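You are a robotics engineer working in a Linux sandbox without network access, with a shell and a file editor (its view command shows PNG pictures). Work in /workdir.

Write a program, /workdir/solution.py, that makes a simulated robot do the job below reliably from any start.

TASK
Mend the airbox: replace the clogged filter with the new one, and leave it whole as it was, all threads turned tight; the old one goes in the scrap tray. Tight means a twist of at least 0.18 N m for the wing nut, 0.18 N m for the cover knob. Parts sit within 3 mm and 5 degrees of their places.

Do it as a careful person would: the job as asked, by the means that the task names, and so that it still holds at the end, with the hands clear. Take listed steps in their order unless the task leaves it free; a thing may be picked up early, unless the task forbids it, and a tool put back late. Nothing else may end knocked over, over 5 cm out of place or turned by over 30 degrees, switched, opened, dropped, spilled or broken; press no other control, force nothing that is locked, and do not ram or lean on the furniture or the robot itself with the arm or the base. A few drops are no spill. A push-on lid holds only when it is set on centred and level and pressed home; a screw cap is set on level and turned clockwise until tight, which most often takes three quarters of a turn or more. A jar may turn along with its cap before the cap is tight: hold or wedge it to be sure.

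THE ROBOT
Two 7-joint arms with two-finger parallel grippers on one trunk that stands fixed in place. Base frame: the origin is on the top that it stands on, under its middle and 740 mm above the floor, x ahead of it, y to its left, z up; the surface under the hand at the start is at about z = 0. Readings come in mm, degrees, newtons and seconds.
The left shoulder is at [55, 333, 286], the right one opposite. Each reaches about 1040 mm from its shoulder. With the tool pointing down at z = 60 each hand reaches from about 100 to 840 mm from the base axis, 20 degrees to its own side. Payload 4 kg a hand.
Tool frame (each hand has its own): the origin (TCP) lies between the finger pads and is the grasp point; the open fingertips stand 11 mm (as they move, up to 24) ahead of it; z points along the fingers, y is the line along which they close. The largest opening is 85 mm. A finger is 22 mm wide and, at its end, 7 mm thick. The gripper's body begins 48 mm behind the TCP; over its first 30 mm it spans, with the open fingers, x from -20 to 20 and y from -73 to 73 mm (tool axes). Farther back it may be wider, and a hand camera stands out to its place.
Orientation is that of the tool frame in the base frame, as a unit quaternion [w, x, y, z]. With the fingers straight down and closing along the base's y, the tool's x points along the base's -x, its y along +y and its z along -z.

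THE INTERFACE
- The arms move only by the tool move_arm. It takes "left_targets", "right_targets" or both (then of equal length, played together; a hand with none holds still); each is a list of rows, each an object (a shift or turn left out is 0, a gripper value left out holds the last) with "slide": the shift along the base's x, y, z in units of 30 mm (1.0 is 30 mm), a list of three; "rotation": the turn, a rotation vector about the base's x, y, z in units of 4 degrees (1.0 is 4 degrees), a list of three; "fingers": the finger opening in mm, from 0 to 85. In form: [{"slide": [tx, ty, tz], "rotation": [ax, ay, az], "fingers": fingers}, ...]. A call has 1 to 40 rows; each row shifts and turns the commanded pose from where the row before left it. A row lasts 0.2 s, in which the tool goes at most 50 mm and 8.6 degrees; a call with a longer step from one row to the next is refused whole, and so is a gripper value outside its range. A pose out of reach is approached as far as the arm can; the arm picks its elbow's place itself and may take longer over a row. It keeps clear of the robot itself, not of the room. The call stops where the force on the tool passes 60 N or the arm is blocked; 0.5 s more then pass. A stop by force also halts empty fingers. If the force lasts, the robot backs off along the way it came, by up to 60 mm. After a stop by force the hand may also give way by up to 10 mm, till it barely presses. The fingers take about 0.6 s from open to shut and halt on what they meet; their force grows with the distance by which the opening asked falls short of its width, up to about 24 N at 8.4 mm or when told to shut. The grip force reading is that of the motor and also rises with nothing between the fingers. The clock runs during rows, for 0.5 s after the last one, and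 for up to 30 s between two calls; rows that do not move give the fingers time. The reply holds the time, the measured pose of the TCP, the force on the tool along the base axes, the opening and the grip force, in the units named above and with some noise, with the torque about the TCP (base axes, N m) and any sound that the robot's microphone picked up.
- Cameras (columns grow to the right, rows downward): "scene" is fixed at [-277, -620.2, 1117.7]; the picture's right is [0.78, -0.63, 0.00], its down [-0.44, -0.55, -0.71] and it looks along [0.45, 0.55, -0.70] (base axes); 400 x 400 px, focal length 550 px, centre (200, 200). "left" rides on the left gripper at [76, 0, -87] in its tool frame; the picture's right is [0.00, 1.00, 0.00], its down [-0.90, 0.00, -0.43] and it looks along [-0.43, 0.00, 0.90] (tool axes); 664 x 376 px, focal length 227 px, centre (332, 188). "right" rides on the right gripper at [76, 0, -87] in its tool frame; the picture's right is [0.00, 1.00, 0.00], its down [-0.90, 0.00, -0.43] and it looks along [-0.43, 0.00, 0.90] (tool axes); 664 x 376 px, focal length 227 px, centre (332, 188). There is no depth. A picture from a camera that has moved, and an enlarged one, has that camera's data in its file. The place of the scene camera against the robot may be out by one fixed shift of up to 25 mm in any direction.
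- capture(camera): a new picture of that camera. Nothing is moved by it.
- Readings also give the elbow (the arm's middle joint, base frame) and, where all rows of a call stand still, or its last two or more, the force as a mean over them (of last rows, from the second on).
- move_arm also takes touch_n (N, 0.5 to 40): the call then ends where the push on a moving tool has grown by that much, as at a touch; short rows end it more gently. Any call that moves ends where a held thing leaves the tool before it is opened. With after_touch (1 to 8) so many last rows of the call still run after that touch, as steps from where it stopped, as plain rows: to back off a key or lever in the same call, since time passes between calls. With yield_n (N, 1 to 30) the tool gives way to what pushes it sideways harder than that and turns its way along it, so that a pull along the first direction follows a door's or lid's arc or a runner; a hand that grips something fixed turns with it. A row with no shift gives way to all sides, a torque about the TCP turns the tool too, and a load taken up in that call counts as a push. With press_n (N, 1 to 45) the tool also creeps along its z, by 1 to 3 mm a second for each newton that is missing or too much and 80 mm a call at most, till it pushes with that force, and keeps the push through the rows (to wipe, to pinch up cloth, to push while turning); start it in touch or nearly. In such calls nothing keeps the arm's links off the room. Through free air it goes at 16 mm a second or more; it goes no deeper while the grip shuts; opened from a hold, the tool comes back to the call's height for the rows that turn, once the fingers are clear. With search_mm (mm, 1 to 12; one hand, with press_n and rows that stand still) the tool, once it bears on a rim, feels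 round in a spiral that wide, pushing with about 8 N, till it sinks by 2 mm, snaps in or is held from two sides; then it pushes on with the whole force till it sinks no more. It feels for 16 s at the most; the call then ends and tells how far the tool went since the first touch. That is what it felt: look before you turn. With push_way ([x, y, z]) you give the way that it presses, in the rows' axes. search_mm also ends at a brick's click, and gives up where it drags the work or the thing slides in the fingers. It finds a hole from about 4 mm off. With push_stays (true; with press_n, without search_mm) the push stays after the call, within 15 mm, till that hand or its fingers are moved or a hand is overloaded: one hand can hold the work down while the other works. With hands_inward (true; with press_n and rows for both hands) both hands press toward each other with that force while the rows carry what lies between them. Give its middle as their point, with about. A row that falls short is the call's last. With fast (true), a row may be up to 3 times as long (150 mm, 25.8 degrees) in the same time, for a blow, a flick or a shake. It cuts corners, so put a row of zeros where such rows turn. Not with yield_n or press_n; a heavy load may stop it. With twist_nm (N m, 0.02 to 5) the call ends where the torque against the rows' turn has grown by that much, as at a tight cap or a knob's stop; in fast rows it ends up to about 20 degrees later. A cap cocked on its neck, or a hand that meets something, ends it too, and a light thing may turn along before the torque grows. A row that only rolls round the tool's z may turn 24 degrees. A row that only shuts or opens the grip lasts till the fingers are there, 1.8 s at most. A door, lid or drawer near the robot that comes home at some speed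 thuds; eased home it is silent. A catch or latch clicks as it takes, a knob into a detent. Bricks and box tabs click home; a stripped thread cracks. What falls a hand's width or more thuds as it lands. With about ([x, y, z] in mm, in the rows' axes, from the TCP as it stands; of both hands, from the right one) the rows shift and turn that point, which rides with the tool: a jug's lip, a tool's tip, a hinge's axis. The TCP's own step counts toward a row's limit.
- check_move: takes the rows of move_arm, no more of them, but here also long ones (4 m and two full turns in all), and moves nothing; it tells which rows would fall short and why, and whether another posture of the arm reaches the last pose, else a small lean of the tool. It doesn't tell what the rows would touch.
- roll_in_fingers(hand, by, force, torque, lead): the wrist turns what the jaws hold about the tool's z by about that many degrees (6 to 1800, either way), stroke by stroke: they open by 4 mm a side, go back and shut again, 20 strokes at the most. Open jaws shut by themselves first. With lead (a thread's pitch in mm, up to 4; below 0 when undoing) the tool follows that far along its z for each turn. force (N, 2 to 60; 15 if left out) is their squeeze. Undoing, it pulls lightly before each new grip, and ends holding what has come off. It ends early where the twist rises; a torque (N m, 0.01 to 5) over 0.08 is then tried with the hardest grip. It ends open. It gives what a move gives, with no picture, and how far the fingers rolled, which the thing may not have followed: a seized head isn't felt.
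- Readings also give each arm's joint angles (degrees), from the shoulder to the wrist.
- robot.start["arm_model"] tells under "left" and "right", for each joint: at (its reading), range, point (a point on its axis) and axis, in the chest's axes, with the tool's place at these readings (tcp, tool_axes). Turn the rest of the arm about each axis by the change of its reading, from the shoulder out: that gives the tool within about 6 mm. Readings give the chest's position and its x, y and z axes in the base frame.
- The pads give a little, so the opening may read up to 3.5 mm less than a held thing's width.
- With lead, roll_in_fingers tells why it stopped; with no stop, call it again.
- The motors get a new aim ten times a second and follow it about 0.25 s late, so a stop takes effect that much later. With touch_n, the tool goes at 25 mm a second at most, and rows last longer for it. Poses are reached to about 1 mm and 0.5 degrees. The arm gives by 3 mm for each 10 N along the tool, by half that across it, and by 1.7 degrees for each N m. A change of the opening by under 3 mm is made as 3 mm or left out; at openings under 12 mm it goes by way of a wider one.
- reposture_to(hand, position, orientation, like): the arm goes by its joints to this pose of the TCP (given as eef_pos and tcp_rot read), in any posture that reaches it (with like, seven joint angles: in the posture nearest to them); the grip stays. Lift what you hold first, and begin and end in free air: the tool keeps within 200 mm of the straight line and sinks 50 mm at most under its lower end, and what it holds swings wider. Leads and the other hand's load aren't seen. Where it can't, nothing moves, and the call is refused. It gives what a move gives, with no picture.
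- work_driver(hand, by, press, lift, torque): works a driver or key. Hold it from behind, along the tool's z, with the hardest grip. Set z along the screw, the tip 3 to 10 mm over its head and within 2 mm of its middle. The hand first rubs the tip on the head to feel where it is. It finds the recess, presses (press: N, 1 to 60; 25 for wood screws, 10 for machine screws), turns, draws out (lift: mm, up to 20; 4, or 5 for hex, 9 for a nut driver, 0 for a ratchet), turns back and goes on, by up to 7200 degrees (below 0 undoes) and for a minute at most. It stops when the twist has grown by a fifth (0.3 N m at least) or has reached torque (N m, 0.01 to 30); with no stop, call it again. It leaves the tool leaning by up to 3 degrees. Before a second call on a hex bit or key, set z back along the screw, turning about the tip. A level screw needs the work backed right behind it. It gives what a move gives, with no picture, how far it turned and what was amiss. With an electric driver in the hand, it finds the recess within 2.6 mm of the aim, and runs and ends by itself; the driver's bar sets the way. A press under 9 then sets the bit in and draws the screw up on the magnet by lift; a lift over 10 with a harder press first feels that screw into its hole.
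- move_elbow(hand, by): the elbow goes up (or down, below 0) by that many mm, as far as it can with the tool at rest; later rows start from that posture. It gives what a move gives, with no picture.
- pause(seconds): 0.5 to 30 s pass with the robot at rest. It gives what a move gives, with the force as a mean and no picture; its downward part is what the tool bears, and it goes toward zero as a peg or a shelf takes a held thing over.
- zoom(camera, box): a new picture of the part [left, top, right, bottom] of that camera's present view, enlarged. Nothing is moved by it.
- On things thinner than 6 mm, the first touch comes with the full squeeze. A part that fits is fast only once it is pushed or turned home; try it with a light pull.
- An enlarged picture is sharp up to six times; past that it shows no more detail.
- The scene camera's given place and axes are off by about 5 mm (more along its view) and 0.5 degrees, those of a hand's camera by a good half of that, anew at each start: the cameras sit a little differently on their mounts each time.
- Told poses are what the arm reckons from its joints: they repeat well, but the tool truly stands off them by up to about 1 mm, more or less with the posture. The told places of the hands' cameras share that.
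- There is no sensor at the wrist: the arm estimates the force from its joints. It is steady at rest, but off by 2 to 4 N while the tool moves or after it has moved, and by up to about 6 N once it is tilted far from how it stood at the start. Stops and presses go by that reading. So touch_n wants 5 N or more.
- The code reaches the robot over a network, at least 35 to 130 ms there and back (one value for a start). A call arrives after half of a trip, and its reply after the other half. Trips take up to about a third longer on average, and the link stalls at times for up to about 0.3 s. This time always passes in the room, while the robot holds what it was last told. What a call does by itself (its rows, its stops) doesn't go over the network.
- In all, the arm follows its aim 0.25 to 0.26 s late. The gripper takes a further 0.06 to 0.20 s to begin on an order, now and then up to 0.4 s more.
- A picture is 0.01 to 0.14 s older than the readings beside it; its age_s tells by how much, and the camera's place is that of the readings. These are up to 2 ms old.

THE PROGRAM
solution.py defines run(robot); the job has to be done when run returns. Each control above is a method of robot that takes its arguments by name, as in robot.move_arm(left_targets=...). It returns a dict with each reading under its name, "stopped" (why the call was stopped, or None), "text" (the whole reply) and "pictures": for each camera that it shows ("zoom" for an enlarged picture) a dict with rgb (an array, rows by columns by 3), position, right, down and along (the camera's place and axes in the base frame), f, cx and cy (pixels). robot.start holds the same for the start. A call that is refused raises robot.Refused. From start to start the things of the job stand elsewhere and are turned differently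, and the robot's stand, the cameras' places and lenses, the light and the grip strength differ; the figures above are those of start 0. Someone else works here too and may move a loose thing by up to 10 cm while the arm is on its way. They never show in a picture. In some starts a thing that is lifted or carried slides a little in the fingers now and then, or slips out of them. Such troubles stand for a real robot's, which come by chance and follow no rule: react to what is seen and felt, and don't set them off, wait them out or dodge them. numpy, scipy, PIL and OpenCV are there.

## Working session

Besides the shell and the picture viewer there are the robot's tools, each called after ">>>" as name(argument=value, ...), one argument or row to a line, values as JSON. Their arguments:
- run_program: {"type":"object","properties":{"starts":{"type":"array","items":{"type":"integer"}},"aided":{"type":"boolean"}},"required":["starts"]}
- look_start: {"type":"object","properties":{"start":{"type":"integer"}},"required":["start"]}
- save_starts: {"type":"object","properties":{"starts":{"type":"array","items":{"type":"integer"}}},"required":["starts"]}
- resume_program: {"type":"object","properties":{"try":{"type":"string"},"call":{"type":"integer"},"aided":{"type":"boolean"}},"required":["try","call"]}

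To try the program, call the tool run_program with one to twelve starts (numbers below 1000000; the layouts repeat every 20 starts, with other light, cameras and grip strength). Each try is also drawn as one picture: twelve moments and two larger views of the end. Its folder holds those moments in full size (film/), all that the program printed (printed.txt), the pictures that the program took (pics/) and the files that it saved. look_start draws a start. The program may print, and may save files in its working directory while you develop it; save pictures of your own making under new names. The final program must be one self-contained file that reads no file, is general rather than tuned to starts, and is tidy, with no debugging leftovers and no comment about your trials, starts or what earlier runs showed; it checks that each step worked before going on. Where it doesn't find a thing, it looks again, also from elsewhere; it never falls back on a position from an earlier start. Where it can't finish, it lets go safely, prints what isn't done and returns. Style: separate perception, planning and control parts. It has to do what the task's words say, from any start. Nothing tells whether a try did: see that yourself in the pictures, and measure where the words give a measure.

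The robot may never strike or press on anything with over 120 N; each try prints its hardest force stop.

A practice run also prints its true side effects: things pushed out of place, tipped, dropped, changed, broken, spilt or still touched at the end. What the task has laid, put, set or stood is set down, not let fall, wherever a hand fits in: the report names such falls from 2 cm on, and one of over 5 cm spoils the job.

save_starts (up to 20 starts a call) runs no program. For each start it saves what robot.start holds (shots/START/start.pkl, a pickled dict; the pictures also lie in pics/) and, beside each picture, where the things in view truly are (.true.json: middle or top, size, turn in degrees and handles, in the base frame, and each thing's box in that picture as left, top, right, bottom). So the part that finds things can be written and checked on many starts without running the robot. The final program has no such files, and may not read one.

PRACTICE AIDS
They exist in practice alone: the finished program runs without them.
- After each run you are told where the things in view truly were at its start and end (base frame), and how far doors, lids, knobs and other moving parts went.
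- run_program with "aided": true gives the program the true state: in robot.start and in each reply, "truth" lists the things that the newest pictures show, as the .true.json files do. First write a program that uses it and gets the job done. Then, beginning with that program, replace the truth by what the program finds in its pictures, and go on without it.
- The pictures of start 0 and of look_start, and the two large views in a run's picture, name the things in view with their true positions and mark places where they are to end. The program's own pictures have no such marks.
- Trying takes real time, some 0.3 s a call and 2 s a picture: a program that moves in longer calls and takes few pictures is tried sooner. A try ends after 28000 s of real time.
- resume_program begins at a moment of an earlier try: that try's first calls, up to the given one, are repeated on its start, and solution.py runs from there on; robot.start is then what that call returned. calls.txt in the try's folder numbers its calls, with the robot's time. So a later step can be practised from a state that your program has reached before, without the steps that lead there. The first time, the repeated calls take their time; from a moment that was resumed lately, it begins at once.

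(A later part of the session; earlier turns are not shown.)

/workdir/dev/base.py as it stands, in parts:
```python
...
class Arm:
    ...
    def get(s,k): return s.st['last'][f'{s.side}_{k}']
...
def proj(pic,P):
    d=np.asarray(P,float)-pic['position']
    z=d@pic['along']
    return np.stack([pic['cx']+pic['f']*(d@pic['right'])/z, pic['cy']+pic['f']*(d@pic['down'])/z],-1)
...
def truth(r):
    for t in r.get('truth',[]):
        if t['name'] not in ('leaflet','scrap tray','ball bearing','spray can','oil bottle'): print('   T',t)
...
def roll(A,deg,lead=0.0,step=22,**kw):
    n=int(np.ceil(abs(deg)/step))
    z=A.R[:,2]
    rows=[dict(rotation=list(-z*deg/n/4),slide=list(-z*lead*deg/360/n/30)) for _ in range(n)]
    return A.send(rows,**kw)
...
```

View /workdir/dev/v.png

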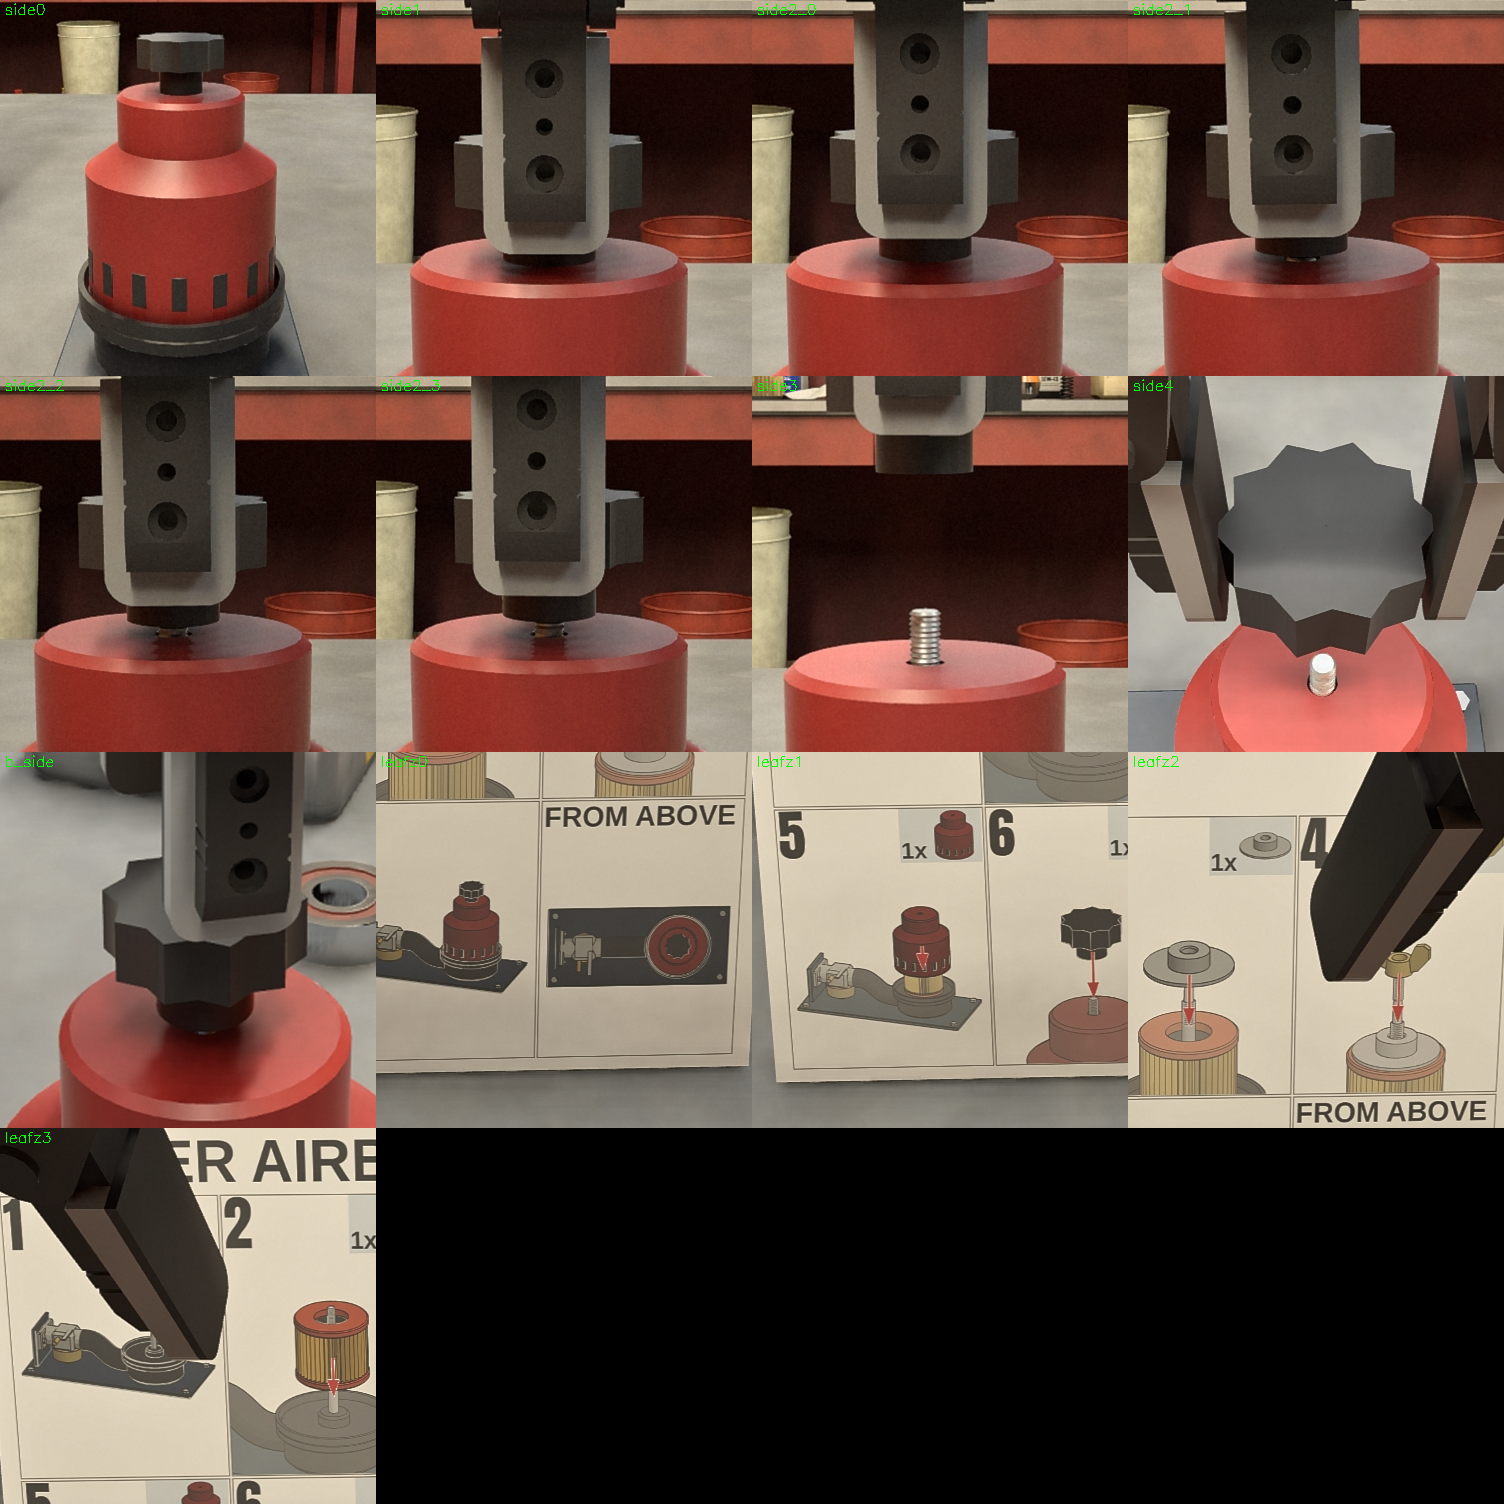

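```bash
mkdir -p /workdir/src; cd /workdir/src; cat > a_head.py <<'E'
"""Mend the airbox: swap the clogged filter for the new one and screw it all together again.

The file has five parts: geometry, the parts' models, perception, planning, control, and
last the job itself.  Lengths are in mm, angles in degrees, places in the base frame.
"""
import itertools
from dataclasses import dataclass

import cv2
import numpy as np
from scipy import ndimage
from scipy.spatial.transform import Rotation


# ======================================================================================
# Geometry
# ======================================================================================

UP = np.array([0.0, 0.0, 1.0])


def turn(vector):
    """Rotation matrix of a rotation vector."""
    return Rotation.from_rotvec(np.asarray(vector, float), degrees=True).as_matrix()


def turn_vector(matrix):
    return Rotation.from_matrix(matrix).as_rotvec(degrees=True)


def wrap(angle, period=360.0):
    return (angle + period / 2) % period - period / 2


def bearing(vector):
    return np.degrees(np.arctan2(vector[1], vector[0]))


def heading(angle):
    return np.array([np.cos(np.radians(angle)), np.sin(np.radians(angle)), 0.0])


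def unit(vectors):
    return vectors / (np.linalg.norm(vectors, axis=-1, keepdims=True) + 1e-12)


def apart(a, b):
    """Distance of two places, seen from above."""
    return float(np.hypot(a[0] - b[0], a[1] - b[1]))


def level(place, z):
    return np.array([place[0], place[1], z], float)


class Pose:
    """A rigid frame; calling it carries points from the frame to its parent."""

    def __init__(self, p=(0, 0, 0), R=None):
        self.p = np.array(p, float)
        self.R = np.eye(3) if R is None else R

    def __call__(self, points):
        return np.asarray(points, float) @ self.R.T + self.p

    def __matmul__(self, other):
        return Pose(self(other.p), self.R @ other.R)

    def inverse(self):
        return Pose(-self.p @ self.R, self.R.T)

    def moved(self, shift, rotation=(0, 0, 0)):
        return Pose(self.p + shift, turn(rotation) @ self.R)

    @property
    def axis(self):
        return self.R[:, 2]

    @property
    def tilt(self):
        return np.degrees(np.arccos(np.clip(self.R[2, 2], -1, 1)))

    @property
    def spin(self):
        return bearing(self.R[:, 0])
E
cat > b_shape.py <<'E'


# ======================================================================================
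# Models of the parts
# ======================================================================================

class Outline2D:
    """A polygon that tells quickly which points lie well inside it."""

    CELL = 0.1

    def __init__(self, corners):
        self.corners = np.array(corners, float)
        self.origin = self.corners.min(0) - 1
        cells = np.round((self.corners - self.origin) / self.CELL).astype(np.int32)
        mask = cv2.fillPoly(np.zeros(cells.max(0)[::-1] + 10, np.uint8), [cells], 1)
        self.mask = cv2.erode(mask, np.ones((7, 7), np.uint8)) > 0

    def holds(self, a, b):
        rows, columns = self.mask.shape
        i = np.clip(((b - self.origin[1]) / self.CELL + 0.5).astype(int), 0, rows - 1)
        j = np.clip(((a - self.origin[0]) / self.CELL + 0.5).astype(int), 0, columns - 1)
        return self.mask[i, j]

    def sides(self):
        return zip(self.corners, np.roll(self.corners, -1, 0))


def sample_line(start, end, spacing):
    """Rows of point and direction along a straight edge."""
    start, end = np.asarray(start, float), np.asarray(end, float)
    count = max(1, round(np.linalg.norm(end - start) / spacing))
    points = start + np.outer((np.arange(count) + 0.5) / count, end - start)
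    return np.hstack([points, np.tile(unit(end - start), (count, 1))])


class Prism:
    """A polygon drawn out between two levels; `order` puts its three axes on x, y, z."""

    def __init__(self, corners, low, high, order=(0, 1, 2)):
        self.outline, self.low, self.high, self.order = Outline2D(corners), low, high, list(order)

    def holds(self, points):
        a, b, c = (points[..., k] for k in np.argsort(self.order))
        return self.outline.holds(a, b) & (c > self.low + 0.3) & (c < self.high - 0.3)

    def edges(self, spacing):
        lines = []
        for a, b in self.outline.sides():
            lines += [([*a, c], [*b, c]) for c in (self.low, self.high)]
            lines.append(([*a, self.low], [*a, self.high]))
        return np.vstack([sample_line(np.take(a, self.order), np.take(b, self.order), spacing)
                          for a, b in lines])


class Shape:
    """A turned body, given by its anticlockwise (radius, height) section, plus prisms."""

    def __init__(self, section, prisms=(), period=None):
        self.section, self.prisms, self.period = Outline2D(section), prisms, period
        self.spacing = np.ptp(self.section.corners[:, 0]) / 12 + 0.6
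        edges = [prism.edges(self.spacing) for prism in prisms]
        for radius, z in self.section.corners[self.section.corners[:, 0] > 0]:
            angle = np.linspace(0, 2 * np.pi, max(24, int(6.3 * radius / self.spacing)), False)
            c, s, o = np.cos(angle), np.sin(angle), 0 * angle
            edges.append(np.column_stack([radius * c, radius * s, z + o, -s, c, o]))
        self.edges = np.vstack(edges)
        self.points = self.edges[:, :3]
        self.radius = np.hypot(*self.points[:, :2].T).max()
        self.height = self.points[:, 2].max()
        self.middle = UP * (self.height + self.points[:, 2].min()) / 2
        self.bound = np.linalg.norm(self.points - self.middle, axis=1).max()

    def holds(self, points):
        inside = self.section.holds(np.hypot(points[..., 0], points[..., 1]), points[..., 2])
        for prism in self.prisms:
            inside |= prism.holds(points)
        return inside

    def hides(self, points, eye):
        """Which points this body hides from the eye (all in its own frame)."""
        rays = unit(eye - points)
        nearest = np.einsum("ij,ij->i", self.middle - points, rays)
        steps = np.maximum(nearest[:, None] + np.arange(-self.bound, self.bound, 0.7), 0)
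        return self.holds(points[:, None] + steps[..., None] * rays[:, None]).any(1)

    def contour(self, eye):
        """Rows of point and direction on the edges and side lines that the eye sees."""
        rows = [self.edges]
        for (r0, z0), (r1, z1) in self.section.sides():
            if z1 - z0 < 2 or r0 <= 0:
                continue
            cosine = (r0 + (r1 - r0) * (eye[2] - z0) / (z1 - z0)) / (np.hypot(*eye[:2]) + 1e-9)
            for side in (-1, 1) if abs(cosine) < 1 else ():
                out = heading(bearing(eye) + side * np.degrees(np.arccos(cosine)))
                rows.append(sample_line(r0 * out + z0 * UP, r1 * out + z1 * UP, self.spacing))
        rows = np.vstack(rows)
        return rows[~self.hides(rows[:, :3], eye)]
E
cat > d_view.py <<'E'


# ======================================================================================
# Perception
# ======================================================================================

class View:
    """One picture of a hand camera, with the hand's state and the picture's gradients."""

    def __init__(self, picture, tool, opening, mount):
        axes = np.column_stack([picture[key] for key in ("right", "down", "along")])
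        self.told = Pose(picture["position"], Rotation.from_matrix(axes).as_matrix())
        self.camera = self.told @ mount
        self.tool, self.opening = tool, opening
        self.f = picture["f"]
        self.centre = np.array([picture["cx"], picture["cy"]]) - 0.5
        self.rgb = cv2.GaussianBlur(np.asarray(picture["rgb"], np.float32), (0, 0), 0.9)
        tone = 16 * np.sqrt(self.rgb + 10)
        self.slopes = [cv2.Sobel(tone, cv2.CV_32F, *order, scale=1 / 8) for order in ((1, 0), (0, 1))]
        self.steepness = np.sqrt((self.slopes[0] ** 2 + self.slopes[1] ** 2).mean(2))
        self.grain = max(0.25, np.percentile(self.steepness, 35))

    def project(self, points, camera=None):
        local = (camera or self.camera).inverse()(points)
        return self.f * local[..., :2] / np.maximum(local[..., 2:], 1) + self.centre

    def onto(self, pixels, z):
        """Where the rays through these pixels meet the level z."""
        flat = (np.asarray(pixels, float) - self.centre) / self.f
        rays = np.concatenate([flat, np.ones_like(flat[..., :1])], -1) @ self.camera.R.T
        return self.camera.p + rays * (z - self.camera.p[2]) / np.minimum(rays[..., 2:], -1e-3)

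    def scale(self, point):
        """Pixels to the millimetre at a point."""
        return self.f / max(20.0, (point - self.camera.p) @ self.camera.axis)

    def shows(self, pixels, margin=3):
        size = np.array(self.rgb.shape[1::-1])
        return ((pixels >= margin) & (pixels < size - 1 - margin)).all(-1)

    def sample(self, image, pixels):
        return cv2.remap(image, pixels.astype(np.float32), None, cv2.INTER_LINEAR,
                         borderMode=cv2.BORDER_CONSTANT)

    def behind_fingers(self, points):
        into_tool = self.tool.inverse()
        start, eye = into_tool(points), into_tool(self.camera.p)
        hidden = np.zeros(len(points), bool)
        for side in (-1, 1):
            box = np.array([[-12, side * (self.opening / 2 - 0.5), -60],
                            [12, side * (self.opening / 2 + 20), fingertip(self.opening) + 1]])
            cuts = (box[:, None] - start) / (eye - start + 1e-9)
            hidden |= np.maximum(cuts.min(0).max(1), 0) < cuts.max(0).min(1)
        return hidden

    def contour(self, shape, pose, others=()):
        """The model's visible edge points (in its frame), their pixels and their normals."""
        rows = shape.contour(pose.inverse()(self.camera.p))
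        points = pose(rows[:, :3])
        pixels = self.project(points)
        along = self.project(points + 0.1 * rows[:, 3:] @ pose.R.T) - pixels
        keep = self.shows(pixels) & ~self.behind_fingers(points)
        keep &= np.linalg.norm(along, axis=1) > 0.025 * self.scale(pose.p)
        for other, place in others:
            into = place.inverse()
            keep &= ~other.hides(into(points), into(self.camera.p))
        return rows[keep, :3], pixels[keep], unit(along[keep, ::-1] * [1, -1])

    def edges_near(self, pixels, normals, reach):
        """For each point the offset of the likeliest edge along its normal, and its merit."""
        offsets = np.arange(-np.ceil(reach) - 1, np.ceil(reach) + 2)
        spots = pixels[:, None] + offsets[:, None] * normals[:, None]
        gx, gy = (self.sample(slope, spots) for slope in self.slopes)
        nx, ny = normals[:, 0, None, None], normals[:, 1, None, None]
        across = np.sqrt(((gx * nx + gy * ny) ** 2).mean(2))
        along = np.sqrt(((gx * ny - gy * nx) ** 2).mean(2))
        before, here, after = across[:, :-2], across[:, 1:-1], across[:, 2:]
        clear = np.maximum(here - 1.8 * along[:, 1:-1] - 1.5 * self.grain, 0)
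        merit = clear / (clear + 2 * self.grain) * (here >= before) * (here > after)
        best = (merit * np.exp(-(offsets[1:-1] / reach) ** 2)).argmax(1)
        pick = np.arange(len(best)), best
        fraction = (after - before)[pick] / (2 * (2 * here - before - after)[pick].clip(1e-6))
        return offsets[1:-1][best] + fraction.clip(-0.5, 0.5), merit[pick]
E
cat > ../dev/vt.py <<'E'
# offline helpers
import sys,pickle,glob,cv2,numpy as np
ns={}
def load_src(*names):
    src=''.join(open(f'/workdir/src/{n}.py').read() for n in names); exec(compile(src,'src','exec'),ns); return ns
def pic(path):
    d=pickle.load(open(path+'.pkl','rb'))
    if 'rgb' not in d: d['rgb']=cv2.imread(path+'.png')[...,::-1].copy()
    return d
def view(path,mount=None,w=None):
    d=pic(path); Pose=ns['Pose']
    if 'R' in d: tool=Pose(d['p'],d['R']); w=d['w']
    else:
        Rc=np.column_stack([d['right'],d['down'],d['along']]); Rt=np.column_stack([[0,1,0],[-.903,0,-.43],[-.43,0,.903]])
        R=Rc@Rt.T; tool=Pose(d['position']-R@[76,0,-87],R); w=w or 85
    v=ns['View'](d,tool,w,mount or Pose()); v.raw=d['rgb']; v.truth={t['name']:t for t in (d.get('truth') or [])}; v.name=path
    return v
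def overlay(v,items,crop=True,s=1):
    im=np.ascontiguousarray(v.raw[...,::-1]); 
    if s!=1: im=cv2.resize(im,None,fx=s,fy=s,interpolation=cv2.INTER_CUBIC)
    for k,(sh,po) in enumerate(items):
        _,px,n=v.contour(sh,po,[it for j,it in enumerate(items) if j!=k])
        for p in px: cv2.circle(im,tuple(np.round(((p+.5)*s-.5)*8).astype(int)),7,(0,255,0),-1,cv2.LINE_AA,3)
    im=im[::-1,::-1]; h,w=im.shape[:2]
    return np.ascontiguousarray(im[:,(w-h)//2:(w+h)//2] if crop and w>h else im)
def mont(ims,c,name='/workdir/dev/v.png',s=1):
    if s!=1: ims=[cv2.resize(i,None,fx=s,fy=s,interpolation=cv2.INTER_AREA) for i in ims]
    H=max(i.shape[0] for i in ims); W=max(i.shape[1] for i in ims)
    out=np.zeros((H*((len(ims)+c-1)//c),W*c,3),np.uint8)
    for k,i in enumerate(ims): out[k//c*H:k//c*H+i.shape[0],k%c*W:k%c*W+i.shape[1]]=i
    cv2.imwrite(name,out)
E
cat > c_parts.py <<'E'


def star(points, outer, inner):
    return [(outer, inner)[k % 2] * heading(180 * k / points)[:2] for k in range(2 * points)]


def fingertip(opening):
    """How far the fingertips stand ahead of the TCP at this opening."""
    return float(np.interp(opening, [20, 36, 50, 58, 70, 85], [24.5, 23.3, 21.2, 19.6, 16.4, 11]))


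WING = [(5.5, 1), (9, 1), (18.5, 11), (18.5, 16), (15, 19), (12, 18), (5.5, 10)]
KNOB_SHAPE = Shape([(3, 0), (9, 0), (9, 12), (0, 12), (0, 11), (3, 11)],
                   [Prism(star(10, 18, 15.3), 11, 23)], period=36)
COVER_SHAPE = Shape([(39, 0), (41, 0), (41, 55), (27, 66), (27, 86.5), (25.5, 88), (3.6, 88),
                     (3.6, 86), (25, 86), (25, 65), (39, 54)])
NUT_SHAPE = Shape([(4.2, 0), (8, 0), (7, 10), (4.2, 10)],
                  [Prism([(side * x, z) for x, z in WING], -1.5, 1.5, (0, 2, 1)) for side in (1, -1)],
                  period=180)
RETAINER_SHAPE = Shape([(5, 0), (26, 0), (26, 2), (12, 2), (12, 11), (5, 11)])
FILTER_SHAPE = Shape([(13, 0), (29, 0), (29, 4), (27, 4), (27, 46), (29, 46), (29, 49), (28, 50), (13, 50)])
STUD_SHAPE = Shape([(0, -30), (2.5, -30), (2.5, -14), (3, -14), (3, -0.6), (2.4, 0), (0, 0)])
E
cd /workdir/dev; cat > t1.py <<'E'
from vt import *
globals().update(load_src('a_head','b_shape','c_parts','d_view'))
ims=[]
v=view('/workdir/runs/003_start0/side0'); ims.append(overlay(v,[(COVER_SHAPE,Pose([250,150,36])),(KNOB_SHAPE,Pose([250,150,124],turn([0,0,-90])))],s=2))
v=view('/workdir/runs/007_start0/e_top'); ims.append(overlay(v,[(FILTER_SHAPE,Pose([250,150,36])),(RETAINER_SHAPE,Pose([250,150,86])),(NUT_SHAPE,Pose([250,150,97],turn([0,0,-90]))),(STUD_SHAPE,Pose([250,150,134]))],s=2))
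mont(ims,2)
E
python3 t1.py
```

```text
(no output)
```

View /workdir/dev/v.png

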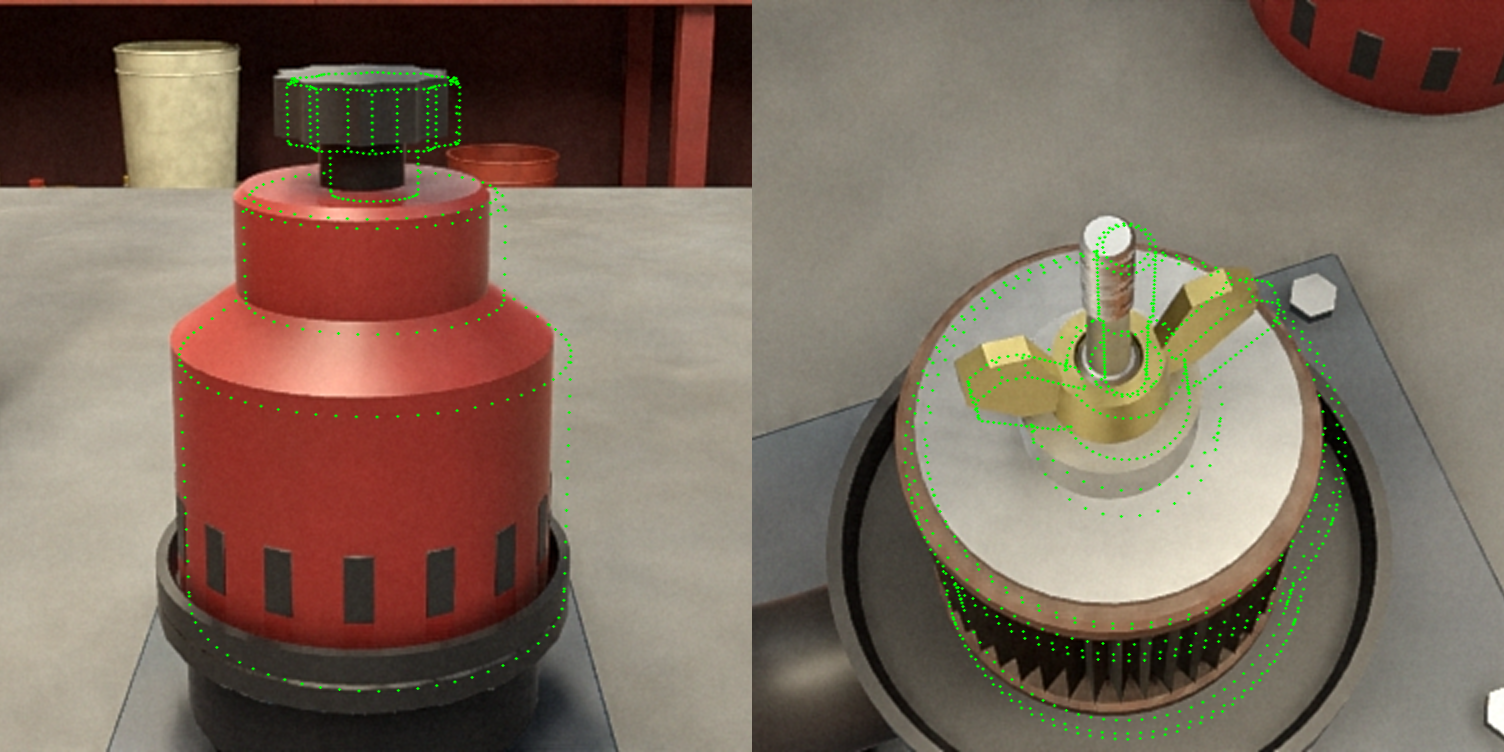

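```bash
cd /workdir/src; cat > e_fit.py <<'E'


COARSE_TO_FINE = (2.0, 1.3, 0.8, 0.5, 0.35, 0.35)


def align(arrange, give, reaches=COARSE_TO_FINE):
    """Pull models onto the edges in some pictures; gives the state and the share of edges met.

    arrange(state) lists (view, mount, shape, pose, others); `give` says how far each entry
    of the state is expected to stray from zero.
    """
    give = np.asarray(give, float)
    state, met = np.zeros(len(give)), 0.0
    for reach in reaches:
        nudged = [arrange(state + 0.01 * step) for step in np.eye(len(give))]
        slopes, gaps, merits = [], [], []
        for k, (view, mount, shape, pose, others) in enumerate(arrange(state)):
            view.camera = view.told @ mount
            points, pixels, normals = view.contour(shape, pose, others)
            if len(points) == 0:
                continue
            scale = view.scale(pose(shape.middle))
            offsets, merit = view.edges_near(pixels, normals, max(1.5, reach * scale))
            moved = [view.project(terms[k][3](points), view.told @ terms[k][1]) for terms in nudged]
            slopes.append(((np.array(moved) - pixels) * normals).sum(2).T / (0.01 * scale))
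            gaps.append(offsets / scale)
            merits.append(merit)
        if not gaps:
            return state, 0.0
        slopes, gaps, merits = np.vstack(slopes), np.concatenate(gaps), np.concatenate(merits)
        step = np.zeros(len(give))
        for spread in reach * np.array([1.0, 0.6, 0.4, 0.3]):
            weights = merits / (1 + ((gaps - slopes @ step) / spread) ** 2) / (1.2 * reach) ** 2
            normal = slopes.T @ (slopes * weights[:, None]) + np.diag(give ** -2.0)
            step = np.linalg.solve(normal, slopes.T @ (weights * gaps) - state / give ** 2)
        state += step
        met = np.mean(merits * np.exp(-((gaps - slopes @ step) / reach) ** 2))
    return state, met


def refine(views, shape, pose, give, others=(), reaches=COARSE_TO_FINE):
    """The pose near this one that fits best; `give` is for x, y, z and the turns about them."""
    mounts = [view.told.inverse() @ view.camera for view in views]

    def arrange(state):
        moved = pose.moved(state[:3], state[3:])
        return [(view, mount, shape, moved, others) for view, mount in zip(views, mounts)]

    state, met = align(arrange, give, reaches)
    return pose.moved(state[:3], state[3:]), met


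def edge_maps(view, tolerance):
    """For each of twelve directions, how clear an edge lies within so many pixels."""
    gx, gy = view.slopes
    xx, xy, yy = (gx * gx).mean(2), (gx * gy).mean(2), (gy * gy).mean(2)
    direction = np.degrees(np.arctan2(2 * xy, xx - yy)) / 2
    clear = np.maximum(view.steepness - 2.5 * view.grain, 0)
    clear = clear / (clear + 3 * view.grain)
    disc = cv2.getStructuringElement(cv2.MORPH_ELLIPSE, (2 * int(tolerance) + 1,) * 2)
    maps = [cv2.dilate(clear * np.clip(1.5 - np.abs(wrap(direction - angle, 180)) / 14, 0, 1), disc)
            for angle in range(0, 180, 15)]
    return np.array([cv2.GaussianBlur(m.astype(np.float32), (0, 0), 0.4 + tolerance / 3) for m in maps])


def sweep(view, shape, poses, radius, others=()):
    """Slide each pose level within the radius; gives (score, best place) for each, best first."""
    scale = view.scale(poses[0].p)
    step = max(1.0, 1.5 / scale, radius / 25)
    maps = edge_maps(view, 0.55 * step * scale)
    grid = np.mgrid[-radius:radius + step:step, -radius:radius + step:step, 0:1].reshape(3, -1).T
    grid = grid[np.linalg.norm(grid, axis=1) <= radius]
    found = []
    for pose in poses:
        points, _, normals = view.contour(shape, pose, others)
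        if len(points) < 20:
            continue
        some = np.linspace(0, len(points) - 1, 160).astype(int)
        bins = np.round(np.arctan2(normals[some, 1], normals[some, 0]) * 12 / np.pi).astype(int) % 12
        pixels = np.round(view.project(pose(points[some]) + grid[:, None])).astype(int)
        shown = view.shows(pixels)
        pixels *= shown[..., None]
        scores = (maps[bins, pixels[..., 1], pixels[..., 0]] * shown).mean(1)
        found.append((scores.max(), pose.moved(grid[scores.argmax()])))
    return sorted(found, key=lambda item: -item[0])
E
cd ../dev; cat > t2.py <<'E'
from vt import *
import time
globals().update(load_src('a_head','b_shape','c_parts','d_view','e_fit'))
def calib(vs,c):
    # independent fits then linear start
    A=[];b=[];sp=[]
    for v in vs:
        s,po=sweep(v,COVER_SHAPE,[Pose([*c,36])],9,[(KNOB_SHAPE,Pose([*c,124]))])[0]
        po,m=refine([v],COVER_SHAPE,po,[9,9,5,.01,.01,.01],[(KNOB_SHAPE,Pose([*po.p[:2],124]))])
        A.append(np.hstack([np.eye(3)[:,:2],-v.told.R])); b.append(po.p-[0,0,36])
        k=sweep(v,KNOB_SHAPE,[Pose(po.p+[0,0,88],turn([0,0,a])) for a in range(0,36,4)],2)[0][1]; sp.append(k.spin)
    x=np.linalg.lstsq(np.vstack(A),np.concatenate(b),rcond=None)[0]
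    spin=np.degrees(np.angle(np.exp(1j*np.radians(sp)*10).sum()))/10
    def arr(s):
        mount=Pose(x[2:]+s[:3],turn(s[3:6])); cov=Pose([x[0]+s[6],x[1]+s[7],36]); kn=Pose([x[0]+s[8],x[1]+s[9],124],turn([0,0,spin+s[10]]))
        out=[]
        for i,v in enumerate(vs):
            d=s[11+3*i:14+3*i]
            out+=[(v,mount,COVER_SHAPE,cov.moved(d),[(KNOB_SHAPE,kn)]),(v,mount,KNOB_SHAPE,kn.moved(d),())]
        return out
    s,m=align(arr,[3,3,3,.4,.4,.4,3,3,3,3,5]+[.25]*3*len(vs))
    return arr,s,m,x
if __name__=='__main__':
  ims=[]
  for k in range(1,13):
    t=time.time()
    vs=[view(f'/workdir/runs/012_start{k}/cal{i}') for i in range(4)]
    c=np.array(vs[0].truth['airbox cover']['centre'][:2])
    arr,s,m,x=calib(vs,c); T=arr(s)
    np.set_printoptions(precision=2,suppress=True,linewidth=200)
    print(k,'mount',T[0][1].p,s[3:6],'knob',x[:2]+s[8:10]-c,'cov-knob',s[6:8]-s[8:10],'met %.2f'%m,'views',s[11:],'%.1fs'%(time.time()-t))
    if k<4: ims+=[overlay(vs[i],[T[2*i][2:4],T[2*i+1][2:4]],s=1.4) for i in (0,2)]
  mont(ims,3)
E
python3 t2.py
```

```text
1 mount [ 3.77  4.34 -0.01] [ 0.9  -0.1  -0.07] knob [ 0.24 -0.14] cov-knob [ 0.15 -0.09] met 0.40 views [ 0.05  0.05  0.06 -0.04  0.03 -0.04 -0.03 -0.01  0.02  0.02 -0.07 -0.05] 0.9s
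2 mount [-1.26  3.41  0.85] [ 0.97 -0.1  -0.07] knob [0.38 0.6 ] cov-knob [0.14 0.07] met 0.44 views [-0.15 -0.08 -0.04  0.16  0.01  0.05 -0.08  0.02 -0.04  0.07  0.05  0.03] 0.9s
3 mount [-1.18 -1.21  1.33] [ 0.75 -0.21 -0.11] knob [ 0.24 -0.39] cov-knob [ 0.05 -0.04] met 0.46 views [ 0.1  -0.03  0.05  0.05  0.12 -0.03 -0.13  0.04  0.07 -0.01 -0.13 -0.1 ] 0.9s
4 mount [-0.35  0.96  8.2 ] [ 0.89 -0.28 -0.15] knob [0.16 0.56] cov-knob [-0.01 -0.08] met 0.45 views [-0.04 -0.1  -0.06  0.18  0.12 -0.   -0.2   0.04  0.07  0.06 -0.06 -0.  ] 0.9s
5 mount [ 2.14  1.65 -5.69] [ 0.58 -0.07 -0.05] knob [0.14 0.46] cov-knob [0.1  0.08] met 0.40 views [-0.07  0.04  0.02  0.11  0.    0.02 -0.15  0.04  0.03  0.11 -0.09 -0.07] 0.9s
6 mount [0.1  2.71 6.11] [0.72 0.07 0.05] knob [-0.59 -0.58] cov-knob [-0.12 -0.06] met 0.42 views [-0.15 -0.08 -0.06  0.16 -0.02  0.02 -0.04  0.03 -0.    0.04  0.07  0.05] 0.9s
7 mount [-1.53  4.89  6.31] [0.57 0.08 0.04] knob [-0.08 -0.42] cov-knob [ 0.2  -0.25] met 0.40 views [ 0.03 -0.07 -0.    0.03  0.05  0.04 -0.    0.02 -0.01 -0.06  0.   -0.01] 0.9s
8 mount [0.09 2.49 2.12] [ 0.83 -0.18 -0.1 ] knob [ 0.49 -0.03] cov-knob [0.26 0.04] met 0.43 views [-0.04 -0.02  0.    0.02 -0.02  0.02  0.03  0.02 -0.04 -0.01  0.02  0.02] 0.9s
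9 mount [-0.21  3.46  5.39] [ 1.21  0.01 -0.01] knob [-0.49 -0.02] cov-knob [0.14 0.06] met 0.45 views [-0.09 -0.14 -0.03  0.21  0.07 -0.01 -0.13  0.06  0.04  0.01  0.   -0.01] 0.9s
10 mount [2.43 1.6  3.36] [ 0.57 -0.19 -0.11] knob [-0.59  0.31] cov-knob [ 0.12 -0.08] met 0.45 views [ 0.05 -0.08 -0.01 -0.01  0.11 -0.02 -0.02 -0.06  0.04 -0.02  0.03  0.01] 0.9s
11 mount [ 1.3   4.28 -3.61] [0.69 0.37 0.22] knob [-0.65 -0.88] cov-knob [-0.03 -0.01] met 0.44 views [-0.05 -0.11 -0.05  0.2   0.03  0.03 -0.11  0.12 -0.   -0.04 -0.05  0.03] 0.9s
12 mount [-1.51 -0.51  7.81] [1.15 0.2  0.13] knob [-0.02  1.05] cov-knob [0.05 0.29] met 0.43 views [-0.04  0.08 -0.02  0.02 -0.03  0.01 -0.05  0.03  0.    0.07 -0.07  0.01] 1.0s
```

View /workdir/dev/v.png

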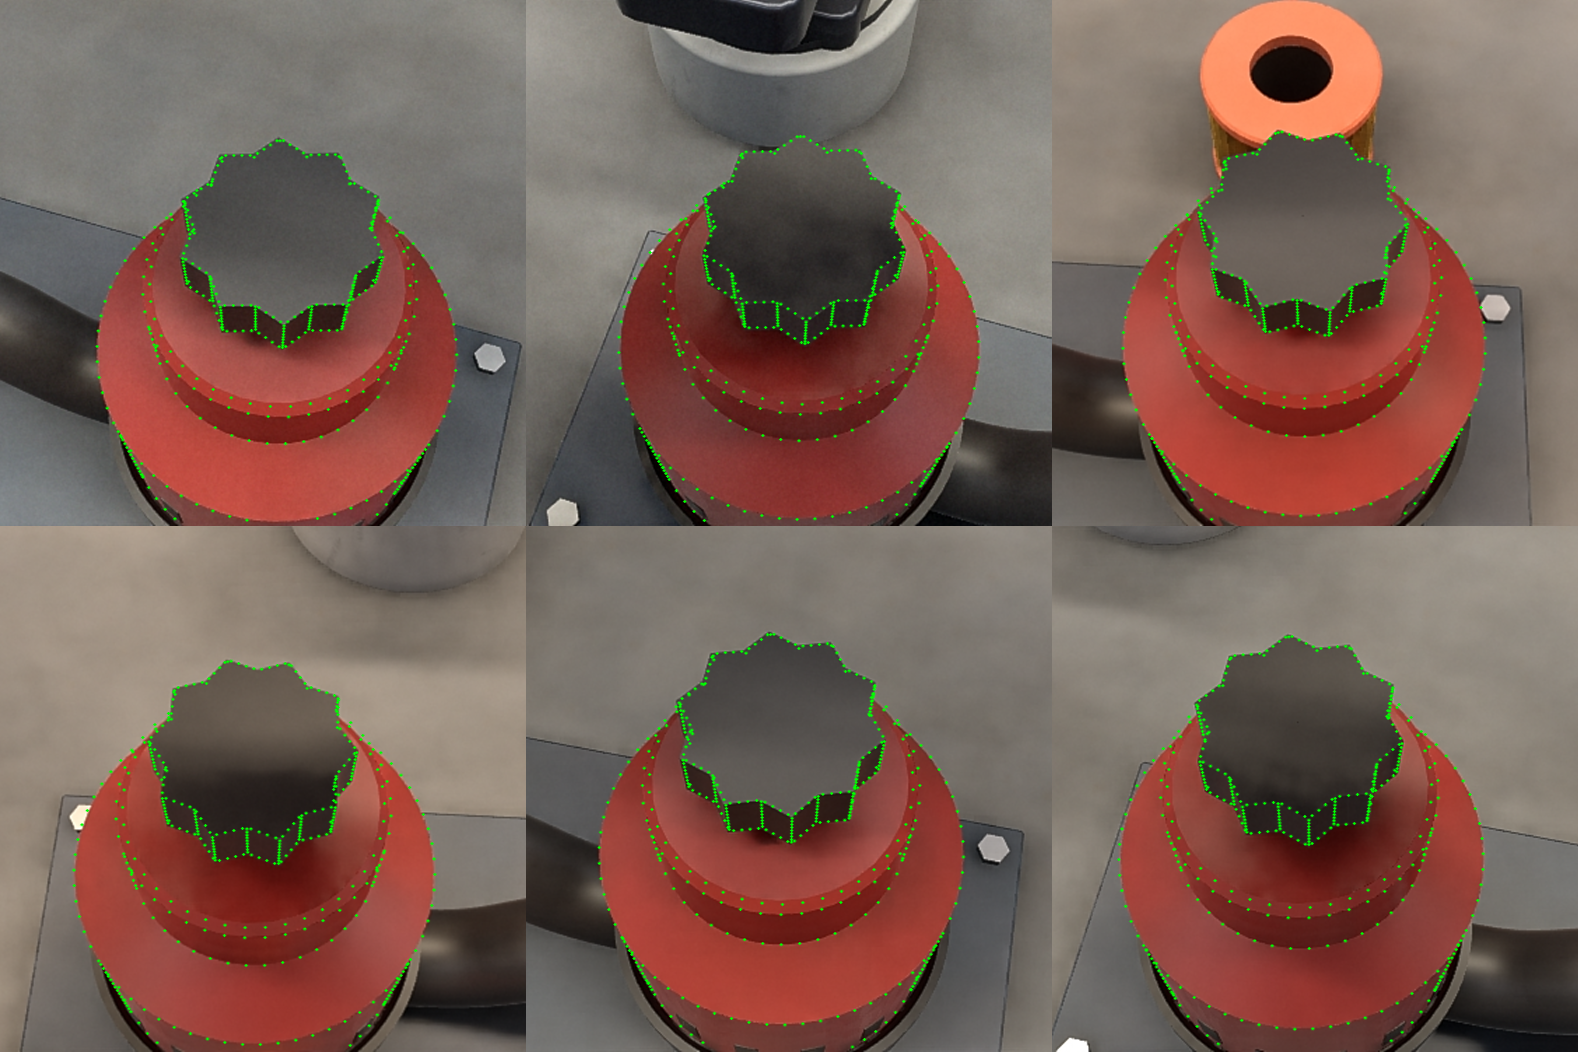

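```bash
cd /workdir/dev; cat > dims.py <<'E'
from vt import *
globals().update(load_src('a_head','b_shape','c_parts','d_view','e_fit'))
np.set_printoptions(precision=2,suppress=True,linewidth=200)
def bary(c,q):
    a=c; b=np.roll(c,-1,0); d=b-a
    t=np.clip(((q[:,None]-a)*d).sum(2)/(d*d).sum(1),0,1); e=np.linalg.norm(a+t[...,None]*d-q[:,None],axis=2)
    i=e.argmin(1); k=np.arange(len(q)); return i,t[k,i],e[k,i]
def lerp(c,i,t): return c[i]*(1-t[:,None])+np.roll(c,-1,0)[i]*t[:,None]
def deform(spec0,spec1,P):
    """spec=(section,[(corners,lo,hi,order)])"""
    s0,s1=np.array(spec0[0],float),np.array(spec1[0],float); r=np.hypot(P[:,0],P[:,1])
    i,t,e=bary(s0,np.c_[r,P[:,2]]); q=lerp(s1,i,t); out=np.c_[P[:,:2]*(q[:,0]/r)[:,None],q[:,1]]; best=e
    for (c0,l0,h0,o),(c1,l1,h1,_) in zip(spec0[1],spec1[1]):
        L=P[:,np.argsort(o)]; i,t,e=bary(np.array(c0,float),L[:,:2]); e=e+np.maximum(0,l0-L[:,2])+np.maximum(0,L[:,2]-h0)
        n=np.c_[lerp(np.array(c1,float),i,t),l1+(L[:,2]-l0)/(h0-l0)*(h1-l1)][:,list(o)]
        out=np.where((e<best)[:,None],n,out); best=np.minimum(e,best)
    return out
def mk(spec): return Shape(spec[0],[Prism(*p) for p in spec[1]])
def solve(dims,sig,specs,obs,mounts,poses,reaches,fvar=0.0,jit=.25):
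    """obs: list of (view, mountkey, [(shapekey, posekey)]); poses: key->[Pose,give,Pose0]"""
    names=[n for n in dims if sig.get(n,1)>0]; d0=dict(dims); fs={k:0. for k in mounts}; J=[np.zeros(3) for _ in obs]
    for reach in reaches:
        idx={};give=[];cur=[]
        def add(k,g,c): idx[k]=len(give); give.extend(g); cur.extend(c)
        for n in names: add(n,[sig.get(n,1)],[dims[n]-d0[n]])
        for k,m in mounts.items(): add(('m',k),[4,4,5,.35,.35,.35,max(fvar,1e-6)],[*m.p,*turn_vector(m.R),fs[k]])
        for k,(p,g,p0) in poses.items(): add(('p',k),g,[*(p.p-p0.p),*turn_vector(p.R@p0.R.T)])
        for i in range(len(obs)): add(('j',i),[jit]*3,J[i])
        give=np.array(give,float);cur=np.array(cur); N=len(give); S=specs(dims); SH={k:mk(s) for k,s in S.items()}
        SN={n:specs({**dims,n:dims[n]+.01}) for n in names}; blocks=[]
        for oi,(v,mkey,items) in enumerate(obs):
            if not hasattr(v,'f0'): v.f0=v.f
            v.f=v.f0*(1+fs[mkey]); m=mounts[mkey]; told=v.told.moved(J[oi]); v.camera=told@m
            for a,(sk,pk) in enumerate(items):
                if sk.startswith('-'): continue
                po=poses[pk][0]; pts,px,nr=v.contour(SH[sk],po,[(SH[s.lstrip('-')],poses[p][0]) for b,(s,p) in enumerate(items) if b!=a])
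                if len(pts)<5: continue
                sc=v.scale(po(SH[sk].middle)); off,mer=v.edges_near(px,nr,max(1.5,reach*sc)); cols=[];A=[]
                def col(c,q): cols.append(c); A.append(((q-px)*nr).sum(1)/.01/sc)
                for n in names:
                    if str(SN[n][sk])!=str(S[sk]): col(idx[n],px+v.project(po(deform(S[sk],SN[n][sk],pts)))-v.project(po(deform(S[sk],S[sk],pts))))
                for j,e in enumerate(np.eye(6)*.01):
                    col(idx['m',mkey]+j,v.project(po(pts),told@m.moved(e[:3],e[3:]))); col(idx['p',pk]+j,v.project(po.moved(e[:3],e[3:])(pts)))
                    if j<3: col(idx['j',oi]+j,v.project(po(pts),v.camera.moved(e[:3])))
                col(idx['m',mkey]+6,px+.01*(px-v.centre))
                blocks.append((np.array(cols),np.array(A).T,off/sc,mer))
        x=np.zeros(N)
        for sp in reach*np.array([1,.6,.4,.3]):
            H=np.diag(give**-2.);g=-cur/give**2
            for c,A,b,m in blocks:
                w=m/(1+((b-A@x[c])/sp)**2)/(1.2*reach)**2; H[np.ix_(c,c)]+=A.T@(A*w[:,None]); g[c]+=A.T@(w*b)
            x=np.linalg.solve(H,g)
        for n in names: dims[n]+=x[idx[n]]
        for k in mounts: i=idx['m',k]; mounts[k]=mounts[k].moved(x[i:i+3],x[i+3:i+6]); fs[k]+=x[i+6]
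        for k in poses: i=idx['p',k]; poses[k][0]=poses[k][0].moved(x[i:i+3],x[i+3:i+6])
        for i in range(len(obs)): J[i]=J[i]+x[idx['j',i]:idx['j',i]+3]
    sd=np.sqrt(np.diag(np.linalg.inv(H)))
    print(' '.join(f'{n}={dims[n]:.2f}({sd[idx[n]]:.2f})' for n in names))
    print('met',np.mean([np.mean(m*np.exp(-((b-A@x[c])/reach)**2)) for c,A,b,m in blocks]))
    return {k:mk(s) for k,s in specs(dims).items()},fs,J
E
cat > t3.py <<'E'
from dims import *
import t2
def specs(d):
    return dict(knob=([(3,0),(d['kn'],0),(d['kn'],d['kz']+1),(0,d['kz']+1),(0,10),(3,10)],[(star(10,d['ko'],d['ki']),d['kz'],d['kt'],(0,1,2))]),
      cover=([(39,0),(d['cr'],0),(d['cr'],d['c1']),(d['br'],d['c2']),(d['br'],d['c3']),(d['tr'],88),(3.6,88),(3.6,86),(25,86),(25,65),(39,54)],[]))
dims=dict(kn=9,kz=11,ko=18,ki=15.3,kt=23,cr=41,c1=56,br=27,c2=66,c3=86.5,tr=25.5)
obs=[];mounts={};poses={}
for k in range(1,13):
    vs=[view(f'/workdir/runs/012_start{k}/cal{i}') for i in range(4)]
    c=np.array(vs[0].truth['airbox cover']['centre'][:2]); arr,s,m,x=t2.calib(vs,c); T=arr(s); mounts[k]=T[0][1]
    poses['c',k]=[T[0][3],[3,3,.001,.001,.001,.001],T[0][3]]; poses['k',k]=[T[1][3],[3,3,.001,.001,.001,5],T[1][3]]
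    for p in (poses['c',k],poses['k',k]): p[0].p[2]=round(p[0].p[2])
    obs+=[(v,k,[('cover',('c',k)),('knob',('k',k))]) for v in vs]
v=view('/workdir/runs/003_start0/side0'); mounts[0]=Pose()
po=sweep(v,COVER_SHAPE,[Pose([250,150,z]) for z in range(28,46,2)],9)[0][1]; mounts[0]=Pose(-v.told.R.T@(po.p-[250,150,36]))
poses['c',0]=[Pose([250,150,36]),[.001]*6,Pose([250,150,36])];k=Pose([250,150,124],turn([0,0,-90])); poses['k',0]=[k,[.3,.3,.001,.001,.001,3],k]
obs.append((v,0,[('cover',('c',0)),('knob',('k',0))]))
for fvar in (0,0.01):
    SH,fs,J=solve(dims,dict(cr=.001),specs,obs,mounts,poses,[1.5,1,.7,.5,.35,.35,.3,.3],fvar)
    for k in mounts: print(k,mounts[k].p,turn_vector(mounts[k].R),'%.4f'%fs[k],poses['k',k][0].p,round(wrap(poses['k',k][0].spin,36),1))
mont([overlay(o[0],[(SH[s],poses[p][0]) for s,p in o[2]],s=2) for o in (obs[-1],obs[2])],2)
E
python3 t3.py
```

```text
kn=8.61(0.16) kz=10.94(0.05) ko=18.54(0.01) ki=15.84(0.01) kt=22.71(0.04) cr=41.00(0.00) c1=56.02(0.07) br=27.00(0.01) c2=66.46(0.09) c3=85.92(0.06) tr=25.00(0.01)
met 0.6415211770249218
1 [ 3.15  1.74 -1.88] [0.06 0.08 0.  ] 0.0000 [150.26  49.92 124.  ] 17.9
2 [-1.31 -0.42 -1.62] [-0.29 -0.09 -0.03] 0.0000 [200.39 -49.4  124.  ] -17.9
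3 [-1.99 -4.89 -0.69] [-0.46  0.03  0.04] 0.0000 [200.2   99.61 124.  ] -18.0
4 [-0.55 -2.71  5.78] [-0.37 -0.22 -0.09] 0.0000 [200.19 150.55 124.  ] 18.0
5 [ 2.59 -0.76 -7.53] [-0.18 -0.19 -0.12] 0.0000 [250.16 150.44 124.  ] -17.9
6 [ 0.07 -0.21  4.07] [-0.25  0.05  0.02] 0.0000 [282.42 211.4  124.  ] 8.8
7 [-1.72  1.57  3.39] [-0.54  0.14  0.09] 0.0000 [199.9  -50.44 124.  ] -17.6
8 [ 0.15 -0.91 -0.28] [-0.28 -0.21 -0.1 ] 0.0000 [200.51 -49.99 124.  ] 17.6
9 [0.17 0.03 2.89] [ 0.04 -0.11 -0.05] 0.0000 [199.5   -0.01 124.  ] 18.0
10 [ 2.21 -2.23  0.69] [-0.71 -0.1  -0.07] 0.0000 [149.43  50.34 124.  ] -18.0
11 [ 1.51  0.5  -6.21] [-0.53  0.29  0.12] 0.0000 [249.34 149.18 124.  ] 17.8
12 [-1.39 -4.4   5.33] [-0.17  0.14  0.09] 0.0000 [249.94 151.08 124.  ] 17.8
0 [-2.17 -0.03 -4.1 ] [ 0.46 -0.09 -0.13] -0.0000 [250.06 149.91 124.  ] 16.6
kn=8.61(0.16) kz=11.01(0.06) ko=18.56(0.01) ki=15.86(0.01) kt=22.80(0.05) cr=41.00(0.00) c1=55.85(0.08) br=27.02(0.01) c2=66.43(0.09) c3=85.89(0.06) tr=25.02(0.01)
met 0.6457683361129716
1 [ 3.15  1.98 -3.47] [0.13 0.08 0.  ] 0.0081 [150.26  49.92 124.  ] 17.9
2 [-1.33 -0.17 -3.46] [-0.21 -0.08 -0.03] 0.0094 [200.39 -49.4  124.  ] -17.9
3 [-2.   -4.67 -2.26] [-0.39  0.03  0.04] 0.0079 [200.2   99.61 124.  ] -18.0
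4 [-0.57 -2.47  3.79] [-0.29 -0.21 -0.08] 0.0106 [200.19 150.55 124.  ] 18.0
5 [ 2.61 -0.49 -9.44] [-0.1  -0.19 -0.13] 0.0094 [250.17 150.44 124.  ] -17.9
6 [0.1  0.05 1.98] [-0.17  0.04  0.02] 0.0111 [282.42 211.4  124.  ] 8.8
7 [-1.71  1.93  0.48] [-0.42  0.13  0.08] 0.0156 [199.9  -50.44 124.  ] -17.7
8 [ 0.15 -0.62 -2.52] [-0.19 -0.21 -0.1 ] 0.0116 [200.51 -49.99 124.  ] 17.6
9 [0.18 0.28 1.1 ] [ 0.12 -0.11 -0.05] 0.0094 [199.49  -0.01 124.  ] 18.0
10 [ 2.19 -1.98 -1.22] [-0.63 -0.09 -0.07] 0.0099 [149.42  50.34 124.  ] -18.0
11 [ 1.51  0.76 -8.33] [-0.45  0.29  0.12] 0.0107 [249.35 149.18 124.  ] 17.8
12 [-1.38 -4.17  3.34] [-0.1   0.13  0.08] 0.0106 [249.94 151.09 124.  ] 17.8
0 [-2.19 -0.07 -4.39] [ 0.45 -0.09 -0.14] -0.0025 [250.09 149.9  124.  ] 16.7
```

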